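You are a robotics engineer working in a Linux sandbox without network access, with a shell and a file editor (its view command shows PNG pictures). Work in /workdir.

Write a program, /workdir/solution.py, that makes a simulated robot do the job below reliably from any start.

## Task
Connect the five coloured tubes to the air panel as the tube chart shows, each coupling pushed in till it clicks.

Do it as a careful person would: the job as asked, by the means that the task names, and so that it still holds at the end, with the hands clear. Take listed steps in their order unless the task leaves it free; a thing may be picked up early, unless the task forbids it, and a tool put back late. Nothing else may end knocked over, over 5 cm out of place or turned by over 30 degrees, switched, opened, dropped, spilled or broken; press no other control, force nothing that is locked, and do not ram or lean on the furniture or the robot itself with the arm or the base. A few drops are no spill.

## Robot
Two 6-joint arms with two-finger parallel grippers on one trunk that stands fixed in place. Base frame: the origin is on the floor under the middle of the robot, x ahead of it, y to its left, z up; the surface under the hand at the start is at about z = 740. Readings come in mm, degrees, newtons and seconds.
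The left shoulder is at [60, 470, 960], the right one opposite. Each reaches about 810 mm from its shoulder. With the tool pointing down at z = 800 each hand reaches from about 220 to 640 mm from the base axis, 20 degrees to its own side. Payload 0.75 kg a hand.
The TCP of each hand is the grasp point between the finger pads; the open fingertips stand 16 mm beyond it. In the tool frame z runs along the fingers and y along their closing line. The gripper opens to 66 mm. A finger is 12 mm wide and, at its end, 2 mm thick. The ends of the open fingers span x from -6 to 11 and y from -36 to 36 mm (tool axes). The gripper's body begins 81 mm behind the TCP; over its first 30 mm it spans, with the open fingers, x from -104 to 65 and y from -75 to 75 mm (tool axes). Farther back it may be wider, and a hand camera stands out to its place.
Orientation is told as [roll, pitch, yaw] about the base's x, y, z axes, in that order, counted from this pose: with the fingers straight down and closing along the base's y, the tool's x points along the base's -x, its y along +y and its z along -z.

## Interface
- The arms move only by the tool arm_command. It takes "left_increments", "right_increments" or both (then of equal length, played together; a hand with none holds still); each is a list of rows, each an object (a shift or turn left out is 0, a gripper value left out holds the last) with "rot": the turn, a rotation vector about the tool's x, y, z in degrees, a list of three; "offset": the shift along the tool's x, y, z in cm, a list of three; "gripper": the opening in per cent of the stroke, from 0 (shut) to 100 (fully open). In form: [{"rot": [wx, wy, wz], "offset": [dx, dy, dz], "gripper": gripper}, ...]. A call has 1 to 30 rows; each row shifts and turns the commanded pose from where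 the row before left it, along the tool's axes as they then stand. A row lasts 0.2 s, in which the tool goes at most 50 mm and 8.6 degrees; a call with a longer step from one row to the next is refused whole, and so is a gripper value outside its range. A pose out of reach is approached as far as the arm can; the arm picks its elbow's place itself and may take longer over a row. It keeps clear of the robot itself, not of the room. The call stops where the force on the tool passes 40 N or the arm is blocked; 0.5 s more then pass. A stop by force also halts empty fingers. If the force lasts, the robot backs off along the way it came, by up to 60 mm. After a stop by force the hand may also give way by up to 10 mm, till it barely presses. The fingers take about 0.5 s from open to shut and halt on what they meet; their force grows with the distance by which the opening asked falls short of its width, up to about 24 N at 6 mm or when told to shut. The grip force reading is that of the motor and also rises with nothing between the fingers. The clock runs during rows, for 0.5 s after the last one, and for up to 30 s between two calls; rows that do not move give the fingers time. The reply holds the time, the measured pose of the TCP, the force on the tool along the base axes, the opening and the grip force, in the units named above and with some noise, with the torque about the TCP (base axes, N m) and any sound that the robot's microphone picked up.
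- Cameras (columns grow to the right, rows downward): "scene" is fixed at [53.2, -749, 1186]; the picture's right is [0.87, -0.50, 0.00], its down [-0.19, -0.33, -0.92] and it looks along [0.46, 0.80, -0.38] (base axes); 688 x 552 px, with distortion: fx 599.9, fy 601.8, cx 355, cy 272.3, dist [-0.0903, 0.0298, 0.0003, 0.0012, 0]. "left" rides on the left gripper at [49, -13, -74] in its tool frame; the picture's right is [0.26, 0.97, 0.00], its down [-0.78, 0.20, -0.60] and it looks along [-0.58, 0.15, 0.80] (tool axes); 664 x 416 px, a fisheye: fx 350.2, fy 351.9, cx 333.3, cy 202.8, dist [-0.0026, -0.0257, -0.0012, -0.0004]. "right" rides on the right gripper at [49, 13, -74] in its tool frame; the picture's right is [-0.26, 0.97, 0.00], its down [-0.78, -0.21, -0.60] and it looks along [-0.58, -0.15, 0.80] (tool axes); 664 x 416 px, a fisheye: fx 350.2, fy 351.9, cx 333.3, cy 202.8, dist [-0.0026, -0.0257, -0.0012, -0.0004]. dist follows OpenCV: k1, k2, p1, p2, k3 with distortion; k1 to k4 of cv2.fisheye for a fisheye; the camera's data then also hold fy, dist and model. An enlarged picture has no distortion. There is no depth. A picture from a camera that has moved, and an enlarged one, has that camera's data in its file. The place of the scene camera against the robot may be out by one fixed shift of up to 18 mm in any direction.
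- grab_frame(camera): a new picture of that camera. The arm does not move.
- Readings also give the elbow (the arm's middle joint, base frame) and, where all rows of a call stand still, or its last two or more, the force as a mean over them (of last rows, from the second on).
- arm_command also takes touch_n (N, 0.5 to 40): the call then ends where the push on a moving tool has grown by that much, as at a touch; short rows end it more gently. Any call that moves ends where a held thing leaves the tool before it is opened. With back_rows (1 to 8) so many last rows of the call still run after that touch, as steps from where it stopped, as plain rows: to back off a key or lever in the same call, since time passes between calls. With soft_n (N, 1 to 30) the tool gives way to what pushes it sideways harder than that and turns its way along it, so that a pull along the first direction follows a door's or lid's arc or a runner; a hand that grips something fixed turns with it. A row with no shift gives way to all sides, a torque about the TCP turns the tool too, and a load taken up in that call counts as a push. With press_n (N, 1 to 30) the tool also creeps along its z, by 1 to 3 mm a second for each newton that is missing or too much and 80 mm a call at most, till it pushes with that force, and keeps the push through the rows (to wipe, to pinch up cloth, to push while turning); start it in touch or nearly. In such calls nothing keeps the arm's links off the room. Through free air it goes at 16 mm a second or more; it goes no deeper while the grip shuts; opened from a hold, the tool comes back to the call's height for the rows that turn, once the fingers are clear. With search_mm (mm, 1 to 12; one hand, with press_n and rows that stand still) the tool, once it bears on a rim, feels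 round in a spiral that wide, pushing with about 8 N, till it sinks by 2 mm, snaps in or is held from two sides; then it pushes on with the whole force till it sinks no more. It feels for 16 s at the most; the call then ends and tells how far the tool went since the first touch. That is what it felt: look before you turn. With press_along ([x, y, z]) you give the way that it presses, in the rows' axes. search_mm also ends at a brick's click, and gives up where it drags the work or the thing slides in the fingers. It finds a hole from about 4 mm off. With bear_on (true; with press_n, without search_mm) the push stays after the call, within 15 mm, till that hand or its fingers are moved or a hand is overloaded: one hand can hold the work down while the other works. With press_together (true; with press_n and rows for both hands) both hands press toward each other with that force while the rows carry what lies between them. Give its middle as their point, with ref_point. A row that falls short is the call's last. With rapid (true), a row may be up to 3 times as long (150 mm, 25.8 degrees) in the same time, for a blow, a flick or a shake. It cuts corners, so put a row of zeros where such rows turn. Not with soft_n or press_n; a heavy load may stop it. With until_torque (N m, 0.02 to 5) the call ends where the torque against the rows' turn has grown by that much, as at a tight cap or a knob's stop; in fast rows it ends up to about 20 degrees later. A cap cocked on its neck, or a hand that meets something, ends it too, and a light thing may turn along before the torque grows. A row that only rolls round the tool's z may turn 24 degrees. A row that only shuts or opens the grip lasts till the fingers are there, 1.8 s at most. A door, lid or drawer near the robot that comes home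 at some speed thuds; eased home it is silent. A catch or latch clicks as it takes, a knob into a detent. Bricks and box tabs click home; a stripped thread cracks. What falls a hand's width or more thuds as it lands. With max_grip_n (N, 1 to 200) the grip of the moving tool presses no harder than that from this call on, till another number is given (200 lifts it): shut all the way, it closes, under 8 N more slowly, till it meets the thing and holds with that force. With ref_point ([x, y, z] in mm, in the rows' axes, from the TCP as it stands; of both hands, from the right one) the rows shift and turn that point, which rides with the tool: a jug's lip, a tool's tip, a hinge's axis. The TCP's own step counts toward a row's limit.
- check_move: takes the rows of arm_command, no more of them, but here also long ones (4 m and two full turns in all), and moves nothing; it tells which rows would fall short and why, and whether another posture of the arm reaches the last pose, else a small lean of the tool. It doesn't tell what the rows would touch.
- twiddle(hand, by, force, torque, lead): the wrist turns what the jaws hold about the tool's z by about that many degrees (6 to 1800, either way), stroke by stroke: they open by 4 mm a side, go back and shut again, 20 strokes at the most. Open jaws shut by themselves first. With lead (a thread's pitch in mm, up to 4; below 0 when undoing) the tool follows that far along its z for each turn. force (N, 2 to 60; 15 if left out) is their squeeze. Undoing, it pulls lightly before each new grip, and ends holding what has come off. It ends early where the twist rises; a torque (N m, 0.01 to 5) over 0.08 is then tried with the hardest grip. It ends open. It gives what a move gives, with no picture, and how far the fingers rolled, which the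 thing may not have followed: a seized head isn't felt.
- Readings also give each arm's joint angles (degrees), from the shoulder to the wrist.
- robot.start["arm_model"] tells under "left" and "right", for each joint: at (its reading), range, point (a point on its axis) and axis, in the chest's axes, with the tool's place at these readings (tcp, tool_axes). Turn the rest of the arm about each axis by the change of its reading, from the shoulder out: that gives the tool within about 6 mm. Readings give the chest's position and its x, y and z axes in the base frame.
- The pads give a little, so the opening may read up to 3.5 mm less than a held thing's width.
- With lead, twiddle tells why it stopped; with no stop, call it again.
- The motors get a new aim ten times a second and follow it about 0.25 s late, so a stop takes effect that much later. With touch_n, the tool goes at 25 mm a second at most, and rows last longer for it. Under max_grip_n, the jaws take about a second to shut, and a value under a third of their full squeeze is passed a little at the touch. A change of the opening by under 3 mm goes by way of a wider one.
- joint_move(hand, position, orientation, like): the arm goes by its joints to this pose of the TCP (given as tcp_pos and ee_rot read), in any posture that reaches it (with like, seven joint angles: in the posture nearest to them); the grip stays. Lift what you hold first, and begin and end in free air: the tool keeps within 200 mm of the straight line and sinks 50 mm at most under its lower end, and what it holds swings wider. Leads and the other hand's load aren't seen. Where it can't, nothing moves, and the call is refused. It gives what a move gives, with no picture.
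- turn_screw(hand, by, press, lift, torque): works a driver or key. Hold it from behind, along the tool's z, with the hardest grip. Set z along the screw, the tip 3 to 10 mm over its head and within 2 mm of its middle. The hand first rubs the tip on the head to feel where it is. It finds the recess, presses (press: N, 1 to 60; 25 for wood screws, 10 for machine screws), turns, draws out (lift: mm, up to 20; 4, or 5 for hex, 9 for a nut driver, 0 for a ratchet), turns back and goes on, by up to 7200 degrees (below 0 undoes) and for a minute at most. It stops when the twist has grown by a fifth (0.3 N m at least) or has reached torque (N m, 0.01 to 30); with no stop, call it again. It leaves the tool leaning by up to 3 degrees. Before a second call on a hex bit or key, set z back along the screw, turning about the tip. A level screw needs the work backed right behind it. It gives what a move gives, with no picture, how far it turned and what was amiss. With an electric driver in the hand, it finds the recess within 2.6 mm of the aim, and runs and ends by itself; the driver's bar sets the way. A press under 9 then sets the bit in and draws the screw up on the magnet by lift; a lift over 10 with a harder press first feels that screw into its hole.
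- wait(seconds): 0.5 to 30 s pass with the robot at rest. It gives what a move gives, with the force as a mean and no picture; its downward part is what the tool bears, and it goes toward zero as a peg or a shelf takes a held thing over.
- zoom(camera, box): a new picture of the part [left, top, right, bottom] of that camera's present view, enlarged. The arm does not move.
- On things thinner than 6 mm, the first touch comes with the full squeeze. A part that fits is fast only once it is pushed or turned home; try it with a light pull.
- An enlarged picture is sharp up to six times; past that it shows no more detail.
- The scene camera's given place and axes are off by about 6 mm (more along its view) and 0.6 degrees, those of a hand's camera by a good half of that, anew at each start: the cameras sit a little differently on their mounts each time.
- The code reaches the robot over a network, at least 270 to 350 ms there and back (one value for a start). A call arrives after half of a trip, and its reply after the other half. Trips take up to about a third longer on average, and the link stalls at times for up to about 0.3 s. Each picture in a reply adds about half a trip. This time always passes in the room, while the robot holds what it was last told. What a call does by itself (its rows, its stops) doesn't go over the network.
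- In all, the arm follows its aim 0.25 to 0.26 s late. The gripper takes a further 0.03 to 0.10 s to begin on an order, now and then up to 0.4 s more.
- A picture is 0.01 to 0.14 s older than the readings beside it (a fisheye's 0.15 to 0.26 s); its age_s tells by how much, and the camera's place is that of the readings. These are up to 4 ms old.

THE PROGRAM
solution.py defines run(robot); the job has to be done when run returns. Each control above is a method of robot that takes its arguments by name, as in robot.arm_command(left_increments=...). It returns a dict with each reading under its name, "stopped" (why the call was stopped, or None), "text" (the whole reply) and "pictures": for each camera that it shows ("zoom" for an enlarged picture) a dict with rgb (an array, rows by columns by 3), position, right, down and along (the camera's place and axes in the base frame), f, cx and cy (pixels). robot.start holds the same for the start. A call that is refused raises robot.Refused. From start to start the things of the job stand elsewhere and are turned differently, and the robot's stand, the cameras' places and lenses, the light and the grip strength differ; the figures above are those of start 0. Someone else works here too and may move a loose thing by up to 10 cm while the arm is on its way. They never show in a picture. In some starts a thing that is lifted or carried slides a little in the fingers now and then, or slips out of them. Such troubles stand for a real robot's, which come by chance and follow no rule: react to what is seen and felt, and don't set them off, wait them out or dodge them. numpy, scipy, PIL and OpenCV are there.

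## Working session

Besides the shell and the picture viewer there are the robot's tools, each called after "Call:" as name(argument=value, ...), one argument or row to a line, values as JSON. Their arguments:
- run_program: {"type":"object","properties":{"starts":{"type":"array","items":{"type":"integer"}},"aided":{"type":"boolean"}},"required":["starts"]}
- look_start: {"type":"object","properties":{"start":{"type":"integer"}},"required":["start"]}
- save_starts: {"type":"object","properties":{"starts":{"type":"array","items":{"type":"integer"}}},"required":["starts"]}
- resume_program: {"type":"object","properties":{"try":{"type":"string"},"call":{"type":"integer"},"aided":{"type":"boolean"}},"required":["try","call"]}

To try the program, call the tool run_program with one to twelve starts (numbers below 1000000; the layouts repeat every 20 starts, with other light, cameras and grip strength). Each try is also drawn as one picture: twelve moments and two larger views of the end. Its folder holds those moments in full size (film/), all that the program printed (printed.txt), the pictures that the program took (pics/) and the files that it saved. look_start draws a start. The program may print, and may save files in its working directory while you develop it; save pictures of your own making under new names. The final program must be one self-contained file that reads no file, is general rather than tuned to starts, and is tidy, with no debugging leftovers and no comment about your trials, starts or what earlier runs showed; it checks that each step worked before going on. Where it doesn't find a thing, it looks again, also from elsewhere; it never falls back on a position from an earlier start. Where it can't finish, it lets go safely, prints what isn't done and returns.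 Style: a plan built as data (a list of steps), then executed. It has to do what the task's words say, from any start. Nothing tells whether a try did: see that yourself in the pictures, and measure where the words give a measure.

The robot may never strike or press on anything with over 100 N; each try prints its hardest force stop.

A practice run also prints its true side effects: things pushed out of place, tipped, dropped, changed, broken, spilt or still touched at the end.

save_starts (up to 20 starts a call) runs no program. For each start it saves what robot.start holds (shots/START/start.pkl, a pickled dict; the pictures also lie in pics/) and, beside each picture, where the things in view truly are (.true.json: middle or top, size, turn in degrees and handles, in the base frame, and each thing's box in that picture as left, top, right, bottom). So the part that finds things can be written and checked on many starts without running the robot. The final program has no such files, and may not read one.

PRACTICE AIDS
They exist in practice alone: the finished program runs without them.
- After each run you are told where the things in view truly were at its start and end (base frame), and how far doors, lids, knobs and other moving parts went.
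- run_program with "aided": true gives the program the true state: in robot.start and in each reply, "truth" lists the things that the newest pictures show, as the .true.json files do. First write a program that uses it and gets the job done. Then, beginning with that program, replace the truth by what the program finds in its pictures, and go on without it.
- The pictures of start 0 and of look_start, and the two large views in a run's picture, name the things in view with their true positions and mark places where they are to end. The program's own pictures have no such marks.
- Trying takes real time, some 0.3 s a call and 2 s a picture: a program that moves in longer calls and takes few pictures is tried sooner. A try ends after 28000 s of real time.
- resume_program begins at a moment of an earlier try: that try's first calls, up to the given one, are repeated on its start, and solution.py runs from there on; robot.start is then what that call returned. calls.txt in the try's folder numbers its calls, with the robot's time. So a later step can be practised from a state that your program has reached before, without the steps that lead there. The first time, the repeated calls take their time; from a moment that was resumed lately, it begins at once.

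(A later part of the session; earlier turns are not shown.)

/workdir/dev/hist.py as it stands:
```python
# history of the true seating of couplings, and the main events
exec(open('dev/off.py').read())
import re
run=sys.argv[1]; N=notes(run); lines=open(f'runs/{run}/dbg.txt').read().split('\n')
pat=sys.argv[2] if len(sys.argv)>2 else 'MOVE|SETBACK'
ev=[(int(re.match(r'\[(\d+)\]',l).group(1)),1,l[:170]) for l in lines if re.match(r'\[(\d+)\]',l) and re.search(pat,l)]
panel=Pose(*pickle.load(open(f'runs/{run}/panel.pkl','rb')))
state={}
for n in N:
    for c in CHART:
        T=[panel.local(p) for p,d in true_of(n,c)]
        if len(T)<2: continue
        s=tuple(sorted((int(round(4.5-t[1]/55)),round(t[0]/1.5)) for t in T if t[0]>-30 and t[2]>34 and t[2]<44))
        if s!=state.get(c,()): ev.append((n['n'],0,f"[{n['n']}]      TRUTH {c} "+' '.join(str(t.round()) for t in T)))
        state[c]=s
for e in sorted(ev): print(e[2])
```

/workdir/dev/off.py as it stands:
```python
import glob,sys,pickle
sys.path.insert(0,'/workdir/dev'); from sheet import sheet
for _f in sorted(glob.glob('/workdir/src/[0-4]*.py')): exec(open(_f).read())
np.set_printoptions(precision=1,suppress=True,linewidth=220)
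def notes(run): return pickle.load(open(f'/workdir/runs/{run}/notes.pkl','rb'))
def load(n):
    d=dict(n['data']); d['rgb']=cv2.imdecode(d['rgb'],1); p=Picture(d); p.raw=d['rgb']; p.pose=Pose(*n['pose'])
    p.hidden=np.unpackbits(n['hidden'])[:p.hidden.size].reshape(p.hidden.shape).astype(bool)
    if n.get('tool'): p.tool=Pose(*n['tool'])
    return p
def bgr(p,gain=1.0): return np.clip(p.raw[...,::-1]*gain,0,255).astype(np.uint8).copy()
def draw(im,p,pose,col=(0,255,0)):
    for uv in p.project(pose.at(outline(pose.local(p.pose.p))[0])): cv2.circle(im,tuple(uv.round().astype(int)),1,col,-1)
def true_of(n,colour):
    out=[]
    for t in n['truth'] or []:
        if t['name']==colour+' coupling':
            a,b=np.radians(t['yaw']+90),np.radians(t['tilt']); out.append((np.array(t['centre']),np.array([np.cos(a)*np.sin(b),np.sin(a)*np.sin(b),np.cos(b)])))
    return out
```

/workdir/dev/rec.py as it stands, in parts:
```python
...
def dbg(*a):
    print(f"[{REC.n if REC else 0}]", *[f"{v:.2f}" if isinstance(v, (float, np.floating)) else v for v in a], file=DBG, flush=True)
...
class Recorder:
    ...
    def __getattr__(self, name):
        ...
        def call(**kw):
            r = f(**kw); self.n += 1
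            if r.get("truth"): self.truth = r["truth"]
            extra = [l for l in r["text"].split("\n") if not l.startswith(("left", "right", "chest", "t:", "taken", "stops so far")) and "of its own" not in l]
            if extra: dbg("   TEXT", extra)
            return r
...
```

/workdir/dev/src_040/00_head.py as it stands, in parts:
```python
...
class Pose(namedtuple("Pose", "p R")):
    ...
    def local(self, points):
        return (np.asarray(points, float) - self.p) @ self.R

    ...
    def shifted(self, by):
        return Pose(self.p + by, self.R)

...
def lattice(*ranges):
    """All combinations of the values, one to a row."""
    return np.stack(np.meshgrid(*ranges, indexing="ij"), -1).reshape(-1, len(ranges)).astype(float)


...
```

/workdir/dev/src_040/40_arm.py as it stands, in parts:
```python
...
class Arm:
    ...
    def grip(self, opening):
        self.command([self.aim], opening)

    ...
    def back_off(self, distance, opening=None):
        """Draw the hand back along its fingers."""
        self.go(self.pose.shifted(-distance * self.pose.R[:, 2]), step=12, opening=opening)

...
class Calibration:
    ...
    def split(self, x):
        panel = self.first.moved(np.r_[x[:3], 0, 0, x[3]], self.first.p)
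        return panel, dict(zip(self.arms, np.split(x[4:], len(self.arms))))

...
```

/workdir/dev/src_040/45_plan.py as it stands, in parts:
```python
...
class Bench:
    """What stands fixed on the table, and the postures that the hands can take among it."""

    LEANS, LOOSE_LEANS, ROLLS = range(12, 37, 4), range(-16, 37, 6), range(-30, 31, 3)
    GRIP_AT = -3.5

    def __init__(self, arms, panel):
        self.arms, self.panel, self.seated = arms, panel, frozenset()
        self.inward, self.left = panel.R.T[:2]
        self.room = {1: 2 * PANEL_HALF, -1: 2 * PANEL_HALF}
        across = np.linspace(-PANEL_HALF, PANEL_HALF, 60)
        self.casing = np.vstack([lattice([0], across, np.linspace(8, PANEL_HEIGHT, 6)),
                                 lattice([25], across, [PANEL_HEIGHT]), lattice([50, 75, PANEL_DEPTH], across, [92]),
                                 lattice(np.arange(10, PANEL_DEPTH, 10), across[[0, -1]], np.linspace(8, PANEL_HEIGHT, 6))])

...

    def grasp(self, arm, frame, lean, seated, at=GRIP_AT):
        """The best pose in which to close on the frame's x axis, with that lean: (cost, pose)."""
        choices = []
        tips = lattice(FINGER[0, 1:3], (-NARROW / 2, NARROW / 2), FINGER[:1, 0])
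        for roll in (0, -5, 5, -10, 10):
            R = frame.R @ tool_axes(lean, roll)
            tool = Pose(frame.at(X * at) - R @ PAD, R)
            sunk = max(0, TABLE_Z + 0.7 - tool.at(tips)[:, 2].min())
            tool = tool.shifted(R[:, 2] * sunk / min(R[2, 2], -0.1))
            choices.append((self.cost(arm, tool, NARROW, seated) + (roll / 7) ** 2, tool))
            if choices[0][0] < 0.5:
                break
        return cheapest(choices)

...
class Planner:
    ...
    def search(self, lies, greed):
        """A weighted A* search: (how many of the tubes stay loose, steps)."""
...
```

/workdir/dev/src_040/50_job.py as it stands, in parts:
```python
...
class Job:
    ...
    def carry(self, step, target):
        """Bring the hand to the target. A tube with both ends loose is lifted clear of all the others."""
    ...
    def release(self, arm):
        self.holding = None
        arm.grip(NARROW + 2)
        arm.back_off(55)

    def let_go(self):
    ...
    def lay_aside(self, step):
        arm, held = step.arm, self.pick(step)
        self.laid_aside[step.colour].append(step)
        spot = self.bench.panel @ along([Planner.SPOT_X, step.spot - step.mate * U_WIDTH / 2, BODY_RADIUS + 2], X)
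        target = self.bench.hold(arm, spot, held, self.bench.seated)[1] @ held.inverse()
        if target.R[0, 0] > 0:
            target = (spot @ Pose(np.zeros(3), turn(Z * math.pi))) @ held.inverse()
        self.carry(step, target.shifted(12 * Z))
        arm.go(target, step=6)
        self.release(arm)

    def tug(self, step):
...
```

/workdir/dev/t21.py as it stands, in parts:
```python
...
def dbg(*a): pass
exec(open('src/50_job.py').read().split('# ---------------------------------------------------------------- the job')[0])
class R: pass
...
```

Call:
resume_program(
  try="040_start300244",
  call=164,
  aided=true,
)

```text
start 300244: the program ran to its end; ended at 282 s after 0 calls; force stops 0; side effects: none; picture: runs/048_start300244/film.png
truly, at the start (base frame, mm): blue tube middle [367.0, 115.0, 744.0]; blue coupling middle [467.0, 158.0, 748.0], turned -88.0 degrees; blue coupling middle [470.0, 78.0, 748.0], turned -88.0 degrees; yellow tube middle [357.0, -91.0, 744.0]; yellow coupling middle [466.0, -79.0, 748.0], turned -105.0 degrees; yellow coupling middle [444.0, -156.0, 748.0], turned -106.0 degrees; green tube middle [290.0, 272.0, 744.0]; green coupling middle [376.0, 338.0, 748.0], turned -74.0 degrees; green coupling middle [398.0, 262.0, 748.0], turned -74.0 degrees; red tube middle [366.0, -299.0, 744.0]; red coupling middle [447.0, -226.0, 748.0], turned -70.0 degrees; red coupling middle [475.0, -301.0, 748.0], turned -70.0 degrees; black tube middle [384.0, 0.0, 744.0]; black coupling middle [485.0, 40.0, 748.0], turned -90.0 degrees; black coupling middle [485.0, -40.0, 748.0], turned -90.0 degrees
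truly, at the end (base frame, mm): blue tube middle [438.0, 193.0, 766.0]; blue coupling middle [538.0, 247.0, 780.0], turned -90.0 degrees; blue coupling middle [537.0, 137.0, 779.0], turned -89.0 degrees; yellow tube middle [357.0, -91.0, 744.0]; yellow coupling middle [466.0, -79.0, 748.0], turned -105.0 degrees; yellow coupling middle [444.0, -156.0, 748.0], turned -106.0 degrees; green tube middle [290.0, 272.0, 744.0]; green coupling middle [376.0, 338.0, 748.0], turned -74.0 degrees; green coupling middle [398.0, 262.0, 748.0], turned -74.0 degrees; red tube middle [355.0, -532.0, 744.0]; red coupling middle [454.0, -472.0, 748.0], turned -79.0 degrees; red coupling middle [457.0, -577.0, 748.0], turned -90.0 degrees; black tube middle [384.0, 0.0, 744.0]; black coupling middle [485.0, 40.0, 748.0], turned -90.0 degrees; black coupling middle [485.0, -40.0, 748.0], turned -90.0 degrees; red cassette middle [400.0, -750.0, 756.0], turned -110.0 degrees
['right_tcp_pos: [336.5, -444.2, 1007.7]', 'right_contact_force: [3.6, 0.5, -0.2]', 'right_grip_width: 66.0', 'right_grasp_force: 0.1'] None
```

```bash
cd /workdir && cat > solution.py <<'E'
def run(robot):
    s = robot.start
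    print(s["text"][:1500], s["stopped"])
E
sed -n '158,172p' runs/040_start300244/calls.txt; cat runs/042_start300244/calls.txt | tail -3; ls runs/042_start300244/pics | tail -4
```

```text
158 267.6 s arm_command
159 268.0 s grab_frame
160 272.4 s arm_command
161 272.7 s grab_frame
162 275.9 s arm_command
163 276.2 s grab_frame
164 282.0 s arm_command
165 283.9 s arm_command
166 284.2 s grab_frame
167 287.4 s arm_command
168 290.7 s arm_command
169 291.0 s zoom
170 293.2 s arm_command
171 293.6 s zoom
172 295.3 s arm_command
163 276.2 s grab_frame
164 282.0 s arm_command
165 283.9 s arm_commandls: cannot access 'runs/042_start300244/pics': No such file or directory
```

Call:
resume_program(
  try="040_start300244",
  call=165,
  aided=true,
)

```text
start 300244: the program ran to its end; ended at 284 s after 0 calls; force stops 0; side effects: none; picture: runs/049_start300244/film.png
truly, at the start (base frame, mm): blue tube middle [367.0, 115.0, 744.0]; blue coupling middle [467.0, 158.0, 748.0], turned -88.0 degrees; blue coupling middle [470.0, 78.0, 748.0], turned -88.0 degrees; yellow tube middle [357.0, -91.0, 744.0]; yellow coupling middle [466.0, -79.0, 748.0], turned -105.0 degrees; yellow coupling middle [444.0, -156.0, 748.0], turned -106.0 degrees; green tube middle [290.0, 272.0, 744.0]; green coupling middle [376.0, 338.0, 748.0], turned -74.0 degrees; green coupling middle [398.0, 262.0, 748.0], turned -74.0 degrees; red tube middle [366.0, -299.0, 744.0]; red coupling middle [447.0, -226.0, 748.0], turned -70.0 degrees; red coupling middle [475.0, -301.0, 748.0], turned -70.0 degrees; black tube middle [384.0, 0.0, 744.0]; black coupling middle [485.0, 40.0, 748.0], turned -90.0 degrees; black coupling middle [485.0, -40.0, 748.0], turned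 -90.0 degrees
truly, at the end (base frame, mm): blue tube middle [438.0, 192.0, 769.0]; blue coupling middle [538.0, 247.0, 780.0], turned -90.0 degrees; blue coupling middle [538.0, 137.0, 780.0], turned -90.0 degrees; yellow tube middle [357.0, -91.0, 744.0]; yellow coupling middle [466.0, -79.0, 748.0], turned -105.0 degrees; yellow coupling middle [444.0, -156.0, 748.0], turned -106.0 degrees; green tube middle [290.0, 272.0, 744.0]; green coupling middle [376.0, 338.0, 748.0], turned -74.0 degrees; green coupling middle [398.0, 262.0, 748.0], turned -74.0 degrees; red tube middle [354.0, -531.0, 744.0]; red coupling middle [453.0, -471.0, 748.0], turned -79.0 degrees; red coupling middle [456.0, -576.0, 748.0], turned -91.0 degrees; black tube middle [384.0, 0.0, 744.0]; black coupling middle [485.0, 40.0, 748.0], turned -90.0 degrees; black coupling middle [485.0, -40.0, 748.0], turned -90.0 degrees; red cassette middle [400.0, -750.0, 756.0], turned -110.0 degrees
t: 283.9
left_tcp_pos: [366.7, 299.2, 991.8]
left_ee_rot: [2.2, -0.3, 2.0]
left_contact_force: [-2.8, 1.1, -0.1]
left_wrist_torque: [0.04, 0.1, 0.01]
left_grip_width: 65.6
left_grasp_force: 0.1
left_joint angles: [30.3, 0.4, 0.0, 102.7, -2.0, 77.8, 32.6]
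left_elbow: [113.1, 439.2, 1260.1]
right_tcp_pos: [338.2, -443.3, 1017.1]
right_ee_rot: [-1.6, -2.6, 6.5]
right_contact_force: [3.4, 0.7, -0.2]
right_wrist_torque: [-0.05, -0.11, 0.01]
right_grip_width: 66.0
right_grasp_force: 0.1
right_joint angles: [6.6, -16.0, 0.0, 115.3, -1.6, 78.2, 0.4]
right_elbow: [34.8, -472.9, 1265.0]
left joints allow a turn about the tool's z of: [200.0, -140.0]
chest position: [0.0, 0.0, 960.0]
chest axes: [[1.0, 0.0, 0.0], [0.0, 1.0, 0.0], [0.0, 0.0, 1.0]]
stops so far: 1, the hardest at 40 N None
```

```bash
cd /workdir && cat > solution.py <<'E'
def run(robot):
    s = robot.start
    print([l for l in s["text"].split("\n") if "stop" in l or "heard" in l or l.startswith(("left_tcp", "left_contact", "left_gr"))], s["stopped"])
E
```

```text
(no output)
```

Call:
resume_program(
  try="040_start300244",
  call=128,
  aided=true,
)

```text
start 300244: the program ran to its end; ended at 209 s after 0 calls; force stops 0; side effects: none; picture: runs/050_start300244/film.png
truly, at the start (base frame, mm): blue tube middle [367.0, 115.0, 744.0]; blue coupling middle [467.0, 158.0, 748.0], turned -88.0 degrees; blue coupling middle [470.0, 78.0, 748.0], turned -88.0 degrees; yellow tube middle [357.0, -91.0, 744.0]; yellow coupling middle [466.0, -79.0, 748.0], turned -105.0 degrees; yellow coupling middle [444.0, -156.0, 748.0], turned -106.0 degrees; green tube middle [290.0, 272.0, 744.0]; green coupling middle [376.0, 338.0, 748.0], turned -74.0 degrees; green coupling middle [398.0, 262.0, 748.0], turned -74.0 degrees; red tube middle [366.0, -299.0, 744.0]; red coupling middle [447.0, -226.0, 748.0], turned -70.0 degrees; red coupling middle [475.0, -301.0, 748.0], turned -70.0 degrees; black tube middle [384.0, 0.0, 744.0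]; black coupling middle [485.0, 40.0, 748.0], turned -90.0 degrees; black coupling middle [485.0, -40.0, 748.0], turned -90.0 degrees
truly, at the end (base frame, mm): blue tube middle [438.0, 192.0, 769.0]; blue coupling middle [538.0, 247.0, 780.0], turned -90.0 degrees; blue coupling middle [538.0, 137.0, 780.0], turned -90.0 degrees; yellow tube middle [357.0, -91.0, 744.0]; yellow coupling middle [466.0, -79.0, 748.0], turned -105.0 degrees; yellow coupling middle [444.0, -156.0, 748.0], turned -106.0 degrees; green tube middle [290.0, 272.0, 744.0]; green coupling middle [376.0, 338.0, 748.0], turned -74.0 degrees; green coupling middle [398.0, 262.0, 748.0], turned -74.0 degrees; red tube middle [366.0, -299.0, 744.0]; red coupling middle [447.0, -226.0, 748.0], turned -70.0 degrees; red coupling middle [475.0, -301.0, 748.0], turned -70.0 degrees; black tube middle [384.0, 0.0, 744.0]; black coupling middle [485.0, 40.0, 748.0], turned -90.0 degrees; black coupling middle [485.0, -40.0, 748.0], turned -90.0 degrees; tube chart middle [796.0, -42.0, 903.0], turned -94.0 degrees
['left_tcp_pos: [534.9, 131.8, 792.8]', 'left_contact_force: [-1.5, 0.9, 0.6]', 'left_grip_width: 28.6', 'left_grasp_force: 0.0'] None
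```

```bash
cd /workdir && cat > solution.py <<'E'
def run(robot):
    s = robot.start
    print([l for l in s["text"].split("\n") if "stop" in l or "tcp" in l or "contact" in l], s["stopped"])
    for hand in ("right", "left", "right"):
        s = robot.arm_command(**{hand + "_increments": [{"offset": [0, 0, -0.5]}]})
        print(hand, [l for l in s["text"].split("\n") if "stop" in l or "tcp" in l], s["stopped"])
E
```

```text
(no output)
```

Call:
resume_program(
  try="040_start300244",
  call=164,
  aided=true,
)

```text
start 300244: the program ran to its end; ended at 285 s after 3 calls; force stops 0; side effects: none; picture: runs/051_start300244/film.png
truly, at the start (base frame, mm): blue tube middle [367.0, 115.0, 744.0]; blue coupling middle [467.0, 158.0, 748.0], turned -88.0 degrees; blue coupling middle [470.0, 78.0, 748.0], turned -88.0 degrees; yellow tube middle [357.0, -91.0, 744.0]; yellow coupling middle [466.0, -79.0, 748.0], turned -105.0 degrees; yellow coupling middle [444.0, -156.0, 748.0], turned -106.0 degrees; green tube middle [290.0, 272.0, 744.0]; green coupling middle [376.0, 338.0, 748.0], turned -74.0 degrees; green coupling middle [398.0, 262.0, 748.0], turned -74.0 degrees; red tube middle [366.0, -299.0, 744.0]; red coupling middle [447.0, -226.0, 748.0], turned -70.0 degrees; red coupling middle [475.0, -301.0, 748.0], turned -70.0 degrees; black tube middle [384.0, 0.0, 744.0]; black coupling middle [485.0, 40.0, 748.0], turned -90.0 degrees; black coupling middle [485.0, -40.0, 748.0], turned -90.0 degrees
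truly, at the end (base frame, mm): blue tube middle [438.0, 193.0, 766.0]; blue coupling middle [538.0, 247.0, 780.0], turned -90.0 degrees; blue coupling middle [537.0, 137.0, 779.0], turned -89.0 degrees; yellow tube middle [357.0, -91.0, 744.0]; yellow coupling middle [466.0, -79.0, 748.0], turned -105.0 degrees; yellow coupling middle [444.0, -156.0, 748.0], turned -106.0 degrees; green tube middle [290.0, 272.0, 744.0]; green coupling middle [376.0, 338.0, 748.0], turned -74.0 degrees; green coupling middle [398.0, 262.0, 748.0], turned -74.0 degrees; red tube middle [355.0, -532.0, 744.0]; red coupling middle [454.0, -472.0, 748.0], turned -79.0 degrees; red coupling middle [457.0, -577.0, 748.0], turned -90.0 degrees; black tube middle [384.0, 0.0, 744.0]; black coupling middle [485.0, 40.0, 748.0], turned -90.0 degrees; black coupling middle [485.0, -40.0, 748.0], turned -90.0 degrees; red cassette middle [400.0, -750.0, 756.0], turned -110.0 degrees
['left_tcp_pos: [328.4, 443.8, 1019.1]', 'left_contact_force: [0.3, -0.5, 0.6]', 'right_tcp_pos: [336.5, -444.2, 1007.7]', 'right_contact_force: [3.6, 0.5, -0.2]'] None
right ['left_tcp_pos: [328.4, 443.8, 1019.2]', 'right_tcp_pos: [333.1, -445.1, 1008.9]'] None
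left ['left_tcp_pos: [326.9, 443.9, 1021.0]', 'right_tcp_pos: [333.1, -445.2, 1009.2]'] None
right ['left_tcp_pos: [327.2, 443.9, 1021.5]', 'right_tcp_pos: [332.8, -445.3, 1013.4]'] None
```

```bash
cd /workdir && cp dev/final_040.py solution.py && python3 - <<'E'
import glob,re,numpy as np
rows=[]
for f in glob.glob('runs/039*/dbg.txt')+glob.glob('runs/032*/dbg.txt')+glob.glob('runs/029*/dbg.txt'):
    for l in open(f):
        m=re.search(r'examined \[(.*?)\] err \[(.*?)\]',l)
        if m:
            p=np.array(m[1].split(),float); e=np.array(m[2].split(),float)
            if abs(e[2])<12: rows.append((p[1],e[2]))
r=np.array(rows)
for a,b in ((-700,-420),(-420,-250),(-250,0),(0,250),(250,400),(400,700)):
    z=r[(r[:,0]>=a)&(r[:,0]<b),1]; print(a,b,len(z),z.mean().round(1),z.std().round(1),z.min(),z.max())
E
grep -n "sunk\|tips" src/45_plan.py
```

```text
-700 -420 27 -0.8 1.5 -3.9 2.9
-420 -250 52 -0.9 1.4 -4.3 3.8
-250 0 118 -0.3 0.9 -3.2 1.8
0 250 116 -0.3 1.1 -3.6 2.0
250 400 41 -1.6 1.8 -5.6 1.6
400 700 10 -2.6 2.2 -5.9 0.6
38:        tips = lattice(FINGER[0, 1:3], (-NARROW / 2, NARROW / 2), FINGER[:1, 0])
42:            sunk = max(0, TABLE_Z + 0.7 - tool.at(tips)[:, 2].min())
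43:            tool = tool.shifted(R[:, 2] * sunk / min(R[2, 2], -0.1))
```

```bash
cd /workdir && python3 - <<'E'
p='src/45_plan.py'
s=open(p).read()
s=s.replace('''        tips = lattice(FINGER[0, 1:3], (-NARROW / 2, NARROW / 2), FINGER[:1, 0])
''','')
s=s.replace('''            sunk = max(0, TABLE_Z + 0.7 - tool.at(tips)[:, 2].min())
            tool = tool.shifted(R[:, 2] * sunk / min(R[2, 2], -0.1))
''','''            tool = tool.shifted(R[:, 2] * self.sunk(tool, 0.7) / min(R[2, 2], -0.1))
''')
s=s.replace('''    GRIP_AT = -3.5
''','''    GRIP_AT = -3.5
    FINGERTIPS = lattice(FINGER[0, 1:3], (-NARROW / 2, NARROW / 2), FINGER[:1, 0])
''')
s=s.replace('''    def grasp(self, arm, frame, lean, seated, at=GRIP_AT):''','''    def sunk(self, tool, clearance):
        """How far the hand has to rise for its open fingertips to be that clear of the table."""
        return max(0, TABLE_Z + clearance - tool.at(self.FINGERTIPS)[:, 2].min())

    def grasp(self, arm, frame, lean, seated, at=GRIP_AT):''')
open(p,'w').write(s)
p='src/50_job.py'
s=open(p).read()
s=s.replace('''        self.carry(step, target.shifted(12 * Z))
        arm.go(target, step=6)
        self.release(arm)
''','''        target = target.shifted(self.bench.sunk(target, 4) * Z)
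        self.carry(step, target.shifted(12 * Z))
        arm.go(target, step=6)
        dbg("  laid", self.bench.panel.local(target.p), "roll", round(math.degrees(math.asin(target.R[2, 1]))), "raised", (target @ held).p[2] - spot.p[2], arm.force)  # DEV
        self.release(arm)
''')
s=s.replace('''        arm.grip(NARROW + 2)
        arm.back_off(55)''','''        arm.grip(NARROW + 2)
        dbg("  opened", arm.force)  # DEV
        arm.back_off(55)''')
open(p,'w').write(s)
E
sed -i 's/if not l.startswith(("left", "right", "chest", "t:", "taken", "stops so far"))/if not l.startswith(("left", "right", "chest", "t:", "taken", "stops so far"))/' dev/rec.py; diff -r dev/src_040 src; dev/build.sh
```

```text
diff -r dev/src_040/45_plan.py src/45_plan.py
8a9
>     FINGERTIPS = lattice(FINGER[0, 1:3], (-NARROW / 2, NARROW / 2), FINGER[:1, 0])
34a36,39
>     def sunk(self, tool, clearance):
>         """How far the hand has to rise for its open fingertips to be that clear of the table."""
>         return max(0, TABLE_Z + clearance - tool.at(self.FINGERTIPS)[:, 2].min())
> 
38d42
<         tips = lattice(FINGER[0, 1:3], (-NARROW / 2, NARROW / 2), FINGER[:1, 0])
42,43c46
<             sunk = max(0, TABLE_Z + 0.7 - tool.at(tips)[:, 2].min())
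<             tool = tool.shifted(R[:, 2] * sunk / min(R[2, 2], -0.1))
---
>             tool = tool.shifted(R[:, 2] * self.sunk(tool, 0.7) / min(R[2, 2], -0.1))
diff -r dev/src_040/50_job.py src/50_job.py
337a338
>         dbg("  opened", arm.force)  # DEV
361a363
>         target = target.shifted(self.bench.sunk(target, 4) * Z)
363a366
>         dbg("  laid", self.bench.panel.local(target.p), "roll", round(math.degrees(math.asin(target.R[2, 1]))), "raised", (target @ held).p[2] - spot.p[2], arm.force)  # DEV
1860 solution.py
```

Call:
run_program(
  starts=[300244,230,232,233,234,237],
  aided=true,
)

```text
start 300244: the program ran to its end; ended at 812 s after 508 calls; force stops 0; side effects: none; picture: runs/052_start300244/film.png
truly, at the start (base frame, mm): blue tube middle [367.0, 115.0, 744.0]; blue coupling middle [467.0, 158.0, 748.0], turned -88.0 degrees; blue coupling middle [470.0, 78.0, 748.0], turned -88.0 degrees; yellow tube middle [357.0, -91.0, 744.0]; yellow coupling middle [466.0, -79.0, 748.0], turned -105.0 degrees; yellow coupling middle [444.0, -156.0, 748.0], turned -106.0 degrees; green tube middle [290.0, 272.0, 744.0]; green coupling middle [376.0, 338.0, 748.0], turned -74.0 degrees; green coupling middle [398.0, 262.0, 748.0], turned -74.0 degrees; red tube middle [366.0, -299.0, 744.0]; red coupling middle [447.0, -226.0, 748.0], turned -70.0 degrees; red coupling middle [475.0, -301.0, 748.0], turned -70.0 degrees; black tube middle [384.0, 0.0, 744.0]; black coupling middle [485.0, 40.0, 748.0], turned -90.0 degrees; black coupling middle [485.0, -40.0, 748.0], turned -90.0 degrees
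truly, at the end (base frame, mm): blue tube middle [438.0, 193.0, 768.0]; blue coupling middle [538.0, 247.0, 780.0], turned -89.0 degrees; blue coupling middle [538.0, 138.0, 780.0], turned -90.0 degrees; yellow tube middle [438.0, 137.0, 769.0]; yellow coupling middle [538.0, 192.0, 780.0], turned -89.0 degrees; yellow coupling middle [538.0, 82.0, 780.0], turned -90.0 degrees; green tube middle [443.0, -56.0, 768.0]; green coupling middle [538.0, 27.0, 780.0], turned -90.0 degrees; green coupling middle [538.0, -137.0, 780.0], turned -90.0 degrees; red tube middle [457.0, -110.0, 770.0]; red coupling middle [537.0, -192.0, 780.0], turned -93.0 degrees; red coupling middle [537.0, -28.0, 780.0], turned -87.0 degrees; black tube middle [453.0, -165.0, 772.0]; black coupling middle [537.0, -247.0, 780.0], turned -92.0 degrees; black coupling middle [538.0, -83.0, 780.0], turned -88.0 degrees
blue tube: clicked into DRYER IN
blue tube: clicked into AIR OUT
yellow tube: clicked into DRYER OUT
yellow tube: another tube is in the fingers' way
yellow tube: clicked into FILTER IN
green tube: clicked into FILTER OUT
green tube: clicked into METER IN
red tube: clicked into METER OUT
red tube: clicked into MIXER IN
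black tube: clicked into COUNTER IN
black tube: clicked into MIXER OUT
All five tubes are connected.

start 230: the program ran to its end; ended at 1103 s after 681 calls; force stops 0; side effects: none; picture: runs/052_start230/film.png
truly, at the start (base frame, mm): blue tube middle [348.0, 34.0, 744.0]; blue coupling middle [437.0, 97.0, 748.0], turned -76.0 degrees; blue coupling middle [456.0, 19.0, 748.0], turned -76.0 degrees; yellow tube middle [324.0, -164.0, 747.0]; yellow coupling middle [418.0, -108.0, 749.0], turned -80.0 degrees; yellow coupling middle [431.0, -193.0, 748.0], turned -84.0 degrees; green tube middle [409.0, 232.0, 744.0]; green coupling middle [517.0, 219.0, 748.0], turned -118.0 degrees; green coupling middle [479.0, 149.0, 748.0], turned -118.0 degrees; red tube middle [370.0, -359.0, 744.0]; red coupling middle [474.0, -392.0, 748.0], turned -129.0 degrees; red coupling middle [423.0, -454.0, 748.0], turned -129.0 degrees; black tube middle [381.0, -97.0, 744.0]; black coupling middle [480.0, -45.0, 748.0], turned -83.0 degrees; black coupling middle [484.0, -126.0, 748.0], turned -82.0 degrees
truly, at the end (base frame, mm): blue tube middle [438.0, 92.0, 767.0]; blue coupling middle [538.0, 148.0, 780.0], turned -90.0 degrees; blue coupling middle [537.0, 38.0, 779.0], turned -90.0 degrees; yellow tube middle [439.0, 37.0, 767.0]; yellow coupling middle [538.0, 92.0, 780.0], turned -89.0 degrees; yellow coupling middle [538.0, -17.0, 780.0], turned -90.0 degrees; green tube middle [443.0, -155.0, 770.0]; green coupling middle [538.0, -72.0, 780.0], turned -90.0 degrees; green coupling middle [538.0, -237.0, 780.0], turned -91.0 degrees; red tube middle [452.0, -213.0, 779.0]; red coupling middle [538.0, -291.0, 780.0],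 turned -93.0 degrees; red coupling middle [538.0, -128.0, 780.0], turned -88.0 degrees; black tube middle [444.0, -264.0, 764.0]; black coupling middle [538.0, -183.0, 780.0], turned -89.0 degrees; black coupling middle [538.0, -347.0, 780.0], turned -91.0 degrees
black tube: clicked into COUNTER IN
black tube: clicked into MIXER OUT
yellow tube: clicked into DRYER OUT
yellow tube: clicked into FILTER IN
blue tube: clicked into AIR OUT
blue tube: clicked into DRYER IN
green tube: clicked into METER IN
green tube: clicked into FILTER OUT
red tube: clicked into METER OUT
red tube: clicked into MIXER IN
yellow tube: may be loose in FILTER IN
yellow tube: the hand has no room at the coupling
yellow tube: the fingers did not close on the right thing
yellow tube: the hand has no room at the coupling
yellow tube: clicked into FILTER IN
All five tubes are connected.

start 232: the program ran to its end; ended at 890 s after 546 calls; force stops 0; side effects: none; picture: runs/052_start232/film.png
truly, at the start (base frame, mm): blue tube middle [392.0, 104.0, 744.0]; blue coupling middle [476.0, 174.0, 748.0], turned -72.0 degrees; blue coupling middle [501.0, 98.0, 748.0], turned -72.0 degrees; yellow tube middle [381.0, -158.0, 744.0]; yellow coupling middle [478.0, -108.0, 748.0], turned -84.0 degrees; yellow coupling middle [486.0, -187.0, 748.0], turned -84.0 degrees; green tube middle [435.0, 303.0, 744.0]; green coupling middle [498.0, 392.0, 748.0], turned -57.0 degrees; green coupling middle [542.0, 325.0, 748.0], turned -57.0 degrees; red tube middle [421.0, -383.0, 744.0]; red coupling middle [511.0, -322.0, 748.0], turned -77.0 degrees; red coupling middle [529.0, -400.0, 748.0], turned -77.0 degrees; black tube middle [355.0, -3.0, 744.0]; black coupling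 middle [455.0, 39.0, 748.0], turned -89.0 degrees; black coupling middle [456.0, -41.0, 748.0], turned -89.0 degrees
truly, at the end (base frame, mm): blue tube middle [438.0, 193.0, 768.0]; blue coupling middle [538.0, 247.0, 780.0], turned -90.0 degrees; blue coupling middle [537.0, 137.0, 780.0], turned -90.0 degrees; yellow tube middle [438.0, 136.0, 769.0]; yellow coupling middle [538.0, 192.0, 780.0], turned -89.0 degrees; yellow coupling middle [537.0, 82.0, 780.0], turned -89.0 degrees; green tube middle [443.0, -55.0, 766.0]; green coupling middle [538.0, 27.0, 780.0], turned -89.0 degrees; green coupling middle [538.0, -137.0, 780.0], turned -91.0 degrees; red tube middle [453.0, -115.0, 781.0]; red coupling middle [538.0, -192.0, 780.0], turned -92.0 degrees; red coupling middle [538.0, -28.0, 780.0], turned -88.0 degrees; black tube middle [443.0, -164.0, 767.0]; black coupling middle [538.0, -83.0, 780.0], turned -89.0 degrees; black coupling middle [538.0, -247.0, 780.0], turned -91.0 degrees
blue tube: clicked into DRYER IN
blue tube: clicked into AIR OUT
yellow tube: clicked into DRYER OUT
yellow tube: clicked into FILTER IN
green tube: clicked into METER IN
green tube: clicked into FILTER OUT
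black tube: clicked into MIXER OUT
black tube: clicked into COUNTER IN
red tube: clicked into METER OUT
red tube: clicked into MIXER IN
All five tubes are connected.

start 233: the program ran to its end; ended at 876 s after 545 calls; force stops 0; side effects: none; picture: runs/052_start233/film.png
truly, at the start (base frame, mm): blue tube middle [262.0, 2.0, 744.0]; blue coupling middle [365.0, 39.0, 748.0], turned -92.0 degrees; blue coupling middle [363.0, -41.0, 748.0], turned -91.0 degrees; yellow tube middle [313.0, -220.0, 744.0]; yellow coupling middle [402.0, -157.0, 748.0], turned -76.0 degrees; yellow coupling middle [421.0, -234.0, 748.0], turned -76.0 degrees; green tube middle [308.0, 279.0, 744.0]; green coupling middle [414.0, 300.0, 748.0], turned -100.0 degrees; green coupling middle [400.0, 222.0, 748.0], turned -100.0 degrees; red tube middle [284.0, -404.0, 744.0]; red coupling middle [372.0, -340.0, 748.0], turned -75.0 degrees; red coupling middle [392.0, -417.0, 748.0], turned -75.0 degrees; black tube middle [345.0, 3.0, 749.0]; black coupling middle [448.0, 24.0, 748.0], turned -102.0 degrees; black coupling middle [433.0, -55.0, 748.0], turned -101.0 degrees
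truly, at the end (base frame, mm): blue tube middle [389.0, 143.0, 768.0]; blue coupling middle [488.0, 197.0, 780.0], turned -90.0 degrees; blue coupling middle [488.0, 88.0, 780.0], turned -91.0 degrees; yellow tube middle [388.0, 87.0, 771.0]; yellow coupling middle [488.0, 142.0, 780.0], turned -89.0 degrees; yellow coupling middle [488.0, 32.0, 780.0], turned -89.0 degrees; green tube middle [394.0, -105.0, 764.0]; green coupling middle [488.0, -23.0, 780.0], turned -89.0 degrees; green coupling middle [488.0, -187.0, 780.0], turned -91.0 degrees; red tube middle [405.0, -163.0, 784.0]; red coupling middle [488.0, -242.0, 780.0], turned -92.0 degrees; red coupling middle [488.0, -78.0, 780.0], turned -89.0 degrees; black tube middle [396.0, -214.0, 769.0]; black coupling middle [488.0, -133.0, 780.0], turned -89.0 degrees; black coupling middle [488.0, -297.0, 780.0], turned -91.0 degrees
blue tube: clicked into DRYER IN
blue tube: clicked into AIR OUT
yellow tube: clicked into DRYER OUT
yellow tube: clicked into FILTER IN
green tube: clicked into METER IN
green tube: clicked into FILTER OUT
black tube: clicked into MIXER OUT
black tube: clicked into COUNTER IN
red tube: clicked into METER OUT
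red tube: clicked into MIXER IN
All five tubes are connected.

start 234: the program ran to its end; ended at 877 s after 553 calls; force stops 0; side effects: none; picture: runs/052_start234/film.png
truly, at the start (base frame, mm): blue tube middle [277.0, 40.0, 747.0]; blue coupling middle [381.0, 83.0, 748.0], turned -90.0 degrees; blue coupling middle [374.0, -19.0, 749.0], turned -100.0 degrees; yellow tube middle [385.0, -135.0, 744.0]; yellow coupling middle [478.0, -77.0, 748.0], turned -80.0 degrees; yellow coupling middle [492.0, -156.0, 748.0], turned -80.0 degrees; green tube middle [400.0, 308.0, 744.0]; green coupling middle [503.0, 344.0, 748.0], turned -92.0 degrees; green coupling middle [500.0, 265.0, 748.0], turned -92.0 degrees; red tube middle [433.0, -377.0, 744.0]; red coupling middle [514.0, -304.0, 748.0], turned -70.0 degrees; red coupling middle [542.0, -379.0, 748.0], turned -70.0 degrees; black tube middle [339.0, 4.0, 744.0]; black coupling middle [440.0, 44.0, 748.0], turned -91.0 degrees; black coupling middle [439.0, -37.0, 748.0], turned -89.0 degrees
truly, at the end (base frame, mm): blue tube middle [438.0, 193.0, 767.0]; blue coupling middle [538.0, 247.0, 780.0], turned -90.0 degrees; blue coupling middle [538.0, 138.0, 780.0], turned -90.0 degrees; yellow tube middle [438.0, 138.0, 769.0]; yellow coupling middle [538.0, 193.0, 780.0], turned -90.0 degrees; yellow coupling middle [538.0, 83.0, 780.0], turned -90.0 degrees; green tube middle [444.0, -55.0, 765.0]; green coupling middle [538.0, 27.0, 780.0], turned -88.0 degrees; green coupling middle [538.0, -137.0, 780.0], turned -91.0 degrees; red tube middle [456.0, -115.0, 780.0]; red coupling middle [538.0, -192.0, 780.0], turned -92.0 degrees; red coupling middle [538.0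, -28.0, 780.0], turned -87.0 degrees; black tube middle [443.0, -163.0, 768.0]; black coupling middle [538.0, -83.0, 780.0], turned -89.0 degrees; black coupling middle [538.0, -247.0, 780.0], turned -91.0 degrees
blue tube: clicked into DRYER IN
blue tube: clicked into AIR OUT
yellow tube: clicked into DRYER OUT
yellow tube: clicked into FILTER IN
green tube: clicked into METER IN
green tube: clicked into FILTER OUT
black tube: clicked into MIXER OUT
black tube: clicked into COUNTER IN
red tube: clicked into METER OUT
red tube: clicked into MIXER IN
All five tubes are connected.

start 237: the program ran to its end; ended at 1001 s after 610 calls; force stops 0; side effects: none; picture: runs/052_start237/film.png
truly, at the start (base frame, mm): blue tube middle [383.0, 42.0, 744.0]; blue coupling middle [482.0, 88.0, 748.0], turned -86.0 degrees; blue coupling middle [487.0, 9.0, 748.0], turned -86.0 degrees; yellow tube middle [340.0, -243.0, 744.0]; yellow coupling middle [441.0, -203.0, 748.0], turned -90.0 degrees; yellow coupling middle [441.0, -283.0, 748.0], turned -90.0 degrees; green tube middle [338.0, 174.0, 744.0]; green coupling middle [435.0, 224.0, 748.0], turned -84.0 degrees; green coupling middle [443.0, 144.0, 748.0], turned -84.0 degrees; red tube middle [298.0, -406.0, 744.0]; red coupling middle [381.0, -335.0, 748.0], turned -71.0 degrees; red coupling middle [406.0, -411.0, 748.0], turned -71.0 degrees; black tube middle [352.0, -82.0, 744.0]; black coupling middle [460.0, -72.0, 748.0], turned -106.0 degrees; black coupling middle [438.0, -148.0, 748.0], turned -106.0 degrees
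truly, at the end (base frame, mm): blue tube middle [439.0, 93.0, 769.0]; blue coupling middle [538.0, 147.0, 780.0], turned -90.0 degrees; blue coupling middle [538.0, 38.0, 780.0], turned -90.0 degrees; yellow tube middle [438.0, 38.0, 770.0]; yellow coupling middle [537.0, 92.0, 780.0], turned -90.0 degrees; yellow coupling middle [538.0, -17.0, 780.0], turned -91.0 degrees; green tube middle [444.0, -154.0, 765.0]; green coupling middle [538.0, -73.0, 780.0], turned -89.0 degrees; green coupling middle [538.0, -237.0, 780.0], turned -91.0 degrees; red tube middle [453.0, -214.0, 780.0]; red coupling middle [538.0, -292.0, 780.0], turned -92.0 degrees; red coupling middle [538.0, -128.0, 780.0], turned -89.0 degrees; black tube middle [444.0, -263.0, 767.0]; black coupling middle [538.0, -183.0, 780.0], turned -89.0 degrees; black coupling middle [538.0, -347.0, 780.0], turned -91.0 degrees
blue tube: clicked into DRYER IN
blue tube: clicked into AIR OUT
yellow tube: clicked into DRYER OUT
yellow tube: clicked into FILTER IN
green tube: clicked into FILTER OUT
green tube: clicked into METER IN
black tube: clicked into MIXER OUT
black tube: clicked into COUNTER IN
red tube: clicked into METER OUT
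red tube: clicked into MIXER IN
All five tubes are connected.
```

```bash
cd /workdir && grep -h -A1 "  laid" runs/052*/dbg.txt | grep -v '^--' | paste - - | sed 's/  */ /g' | cut -c1-140; python3 dev/hist.py 052_start230 'MOVE|SETBACK|PLAN|TUG|GAP 3|crowd' | cut -c1-150 | grep -v PLAN; python3 dev/hist.py 052_start300244 'MOVE yellow|SETBACK|TUG' | cut -c1-150
```

```text
[70] laid [-97.3 406.4 25.5] roll 9 raised 5.46 [-0.4 0.1 0.7]	[71] opened [ 0.7 -0.4 0.9]
[95] laid [-97.4 108. 23.7] roll 0 raised 0.53 [-0.8 -0.2 1.2]	[96] opened [ 0.3 -1.5 1.1]
[122] laid [-101.6 -573.9 25.8] roll 9 raised 4.05 [ 0.6 -1.3 1.3]	[123] opened [-0.2 -0.3 1.3]
[149] laid [-97.7 106.8 25. ] roll 6 raised 3.54 [ 0.2 -0.9 2. ]	[150] opened [ 0.7 0. -0.4]
[157] laid [ -98.6 -575.3 25.6] roll 15 raised 3.51 [-1.5 0.4 2. ]	[158] opened [-1.6 0.8 1.4]
[182] laid [-96.1 10.7 24.1] roll 6 raised 2.09 [1.2 1.4 2.1]	[183] opened [-1. -1.8 1. ]
[285] laid [-98.1 -6.5 24.4] roll -6 raised 0.00 [ 0.9 -0.3 1.3]	[286] opened [1. 0.3 2.2]
[72] laid [ -97.9 -574.4 24.7] roll 12 raised 3.42 [0.4 0.1 1.7]	[73] opened [ 0.9 -0.2 0.5]
[180] laid [-96.9 32. 22.9] roll 0 raised 0.00 [-0.3 -1.4 1.4]	[181] opened [-1. -1.2 1.9]
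[285] laid [-94.7 14.9 23.7] roll -12 raised 0.26 [ 0.5 -1.5 1. ]	[286] opened [ 0.7 -0.2 1.2]
[154] laid [ -96.2 -575.5 25.7] roll 15 raised 2.63 [ 0.7 -0.5 1.3]	[155] opened [0. 1. 0.9]
[179] laid [-97.3 10.4 24.7] roll 9 raised 4.94 [-0.9 -0.8 1.6]	[180] opened [-2.8 -5.1 1.3]
[286] laid [-96.8 -6.2 24.2] roll -9 raised 3.01 [-3.8 5.7 1.5]	[287] opened [-0.7 1.1 0. ]
[162] laid [ -95.8 -572. 21.7] roll 0 raised 0.29 [ 1.3 -1.1 0.9]	[163] opened [ 1.5 -0.7 1.3]
[185] laid [ -97.4 -225.3 25.2] roll -12 raised 2.50 [-1.5 0.2 1.4]	[186] opened [-2.7 -0.7 1.5]
[220] laid [-96.9 72. 22.9] roll 0 raised 0.29 [-3.2 -5. 1.9]	[221] opened [-3.5 -4.2 1.2]
[347] laid [-98.2 37.1 26.3] roll -21 raised 3.00 [-2. 4.2 1.4]	[348] opened [-0.9 0.2 0.5]
[254] laid [ -99.2 -575.3 25.4] roll 15 raised 3.22 [ 0.5 -0.1 2. ]	[255] opened [-5.1 2.5 12.4]
[54] MOVE blue left [-93.6 118.3   7.6] 15 port None spot 460.00 mate 1
[60]   crowd 0.00 of 0 0
[80] MOVE green left [-68.4 249.4   5.7] -28 port None spot 160.00 mate 1
[85]   crowd 0.00 of 0 0
[105] MOVE green right [-93.8 108.3   7.4] -2 port None spot -520.00 mate 1
[111]   crowd 0.00 of 0 24
[134] MOVE yellow right [-119.7  -93.4   10. ] 7 port None spot 160.00 mate 1
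[139]   crowd 0.00 of 0 10
[159] MOVE black right [-65.9 -26.6   6.6] 8 port 9 spot None mate 1
[164]   crowd 0.00 of 0 33
[201]      TRUTH black [ -59. -129.    9.] [ -14. -253.   41.]
[201] MOVE black right [ -59.8 -124.2    7.5] 28 port 6 spot None mate 0
[205]   crowd 0.00 of 0 20
[241]      TRUTH black [-12. -88.  41.] [ -14. -253.   41.]
[244] MOVE yellow left [-119.5  223.5    9.5] 23 port 1 spot None mate -1
[248]   crowd 0.00 of 0 0
[282]      TRUTH yellow [ -8. 186.  41.] [-85.  47.   9.]
[282] MOVE yellow left [-88.3  51.4  10.3] -41 port 3 spot None mate 0
[287]   crowd 0.00 of 0 0
[320]      TRUTH yellow [ -8. 186.  41.] [-10.  76.  41.]
[323] MOVE blue left [-95.9 407.    8. ] -3 port 2 spot None mate 1
[328]   crowd 0.00 of 0 0
[361]      TRUTH blue [-75. 264.   9.] [-10. 131.  40.]
[361] MOVE blue left [-78.2 269.8   6.8] 36 port 0 spot None mate 0
[365]   crowd 0.00 of 0 0
[399]      TRUTH blue [ -7. 242.  41.] [-10. 132.  40.]
[399] MOVE green right [ -96.5 -567.4    7.8] 10 port 7 spot None mate 1
[403]   crowd 0.00 of 0 0
[440]      TRUTH green [-85.  -5.   9.] [ -12. -143.   41.]
[440] MOVE green right [-85.5  -1.    5.2] 42 port 4 spot None mate 0
[444]   crowd 0.00 of 0 0
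[481]      TRUTH green [-10.  22.  41.] [ -12. -143.   41.]
[481] MOVE red right [ -75.7 -292.9    6.6] -39 port 8 spot None mate -1
[485]   crowd 0.00 of 0 1
[522]      TRUTH red [ -13. -198.   41.] [ -75. -331.    9.]
[522] MOVE red right [ -71.5 -327.2    7. ] -34 port 5 spot None mate 0
[526]   crowd 0.00 of 0 0
[559]      TRUTH red [ -13. -197.   41.] [-11. -34.  41.]
[565] GAP 3 yellow 2.29 share 0.66 match 0.69 fix (array([-0.1,  0.2, -0.3]), (np.int64(165), np.int64(38))) err [-3.9  6.4 -1.1] 1 pitch -2 head 2
[572] GAP 3 yellow 2.30 share 0.71 match 0.70 fix (array([ 0.6, -0.2, -0.5]), (np.int64(204), np.int64(36))) err [-3.9  6.4 -1.1] 1 pitch -2 head 2
[574] GAP 3 yellow 1.09 share 0.50 match 0.27 fix (array([-0.1, -0.2, -0.3]), (np.int64(132), np.int64(27))) err [-2.7  6.7 -1.4] 1 pitch 0 head 2
[583] MOVE yellow left [ 7.2 80.6  8.3] 6 port 3 spot None mate 0
[583] SETBACK the hand has no room at the coupling 
[589] MOVE yellow left [ 7.9 80.6  8.2] 7 port 3 spot None mate 0
[591] TUG -0.11 (array([-102.1,   86.1,   20.7]), array([-67.8,  17.3,   0. ]))
[596] SETBACK the fingers did not close on the right thing 
[609] MOVE yellow left [ 8.2 75.9  8.4] -2 port 3 spot None mate 0
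[609] SETBACK the hand has no room at the coupling 
[615] MOVE yellow left [ 8.  76.4  8.5] -3 port 3 spot None mate 0
[617] TUG -0.11 (array([-102.2,   85.6,   20.7]), array([-67.8,  17.3,   0. ]))
[630]      TRUTH yellow [ -8. 186.  41.] [-88.  40.   9.]
[630] MOVE yellow left [-88.2  41.3  10.5] -44 port 3 spot None mate 0
[634]   crowd 395.05 of 395 1898
[666]      TRUTH yellow [ -8. 186.  41.] [-9. 77. 41.]
[668] GAP 3 yellow 0.06 share 0.57 match 0.43 fix (array([ 0.5, -0.6,  0.3]), (np.int64(200), np.int64(41))) err [-2.7  6.  -1.4] 1 pitch 0 head 1
[93]      TRUTH blue [ -9. 251.  40.] [-65. 115.   8.]
[131]      TRUTH blue [ -9. 251.  40.] [ -8. 142.  40.]
[133] MOVE yellow left [-85.8 -75.1   9. ] -14 port 1 spot None mate -1
[173]      TRUTH yellow [ -8. 196.  40.] [-69.  67.   8.]
[173] MOVE yellow left [-74.3  62.3  10.4] -36 port 3 spot None mate 0
[177] SETBACK another tube is in the fingers' way 
[180] MOVE yellow left [-74.7  62.5  10.6] -36 port 3 spot None mate 0
[182] TUG -0.45 (array([-121.7,   97.7,   19.4]), array([-60.4,  35.4,   0. ]))
[196] MOVE yellow left [-140.9   59.9   10.8] -62 port 3 spot None mate 0
[233]      TRUTH yellow [ -8. 196.  40.] [-7. 86. 40.]
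[301]      TRUTH green [-7. 31. 40.] [ -95. -115.    8.]
[340]      TRUTH green [-7. 31. 40.] [  -6. -134.   40.]
[378]      TRUTH red [  -6. -189.   40.] [ -61. -323.    8.]
[417]      TRUTH red [  -6. -188.   40.] [ -8. -24.  40.]
[457]      TRUTH black [  -6. -244.   40.] [ -56. -375.    8.]
[494]      TRUTH black [  -6. -243.   40.] [ -6. -79.  40.]
```

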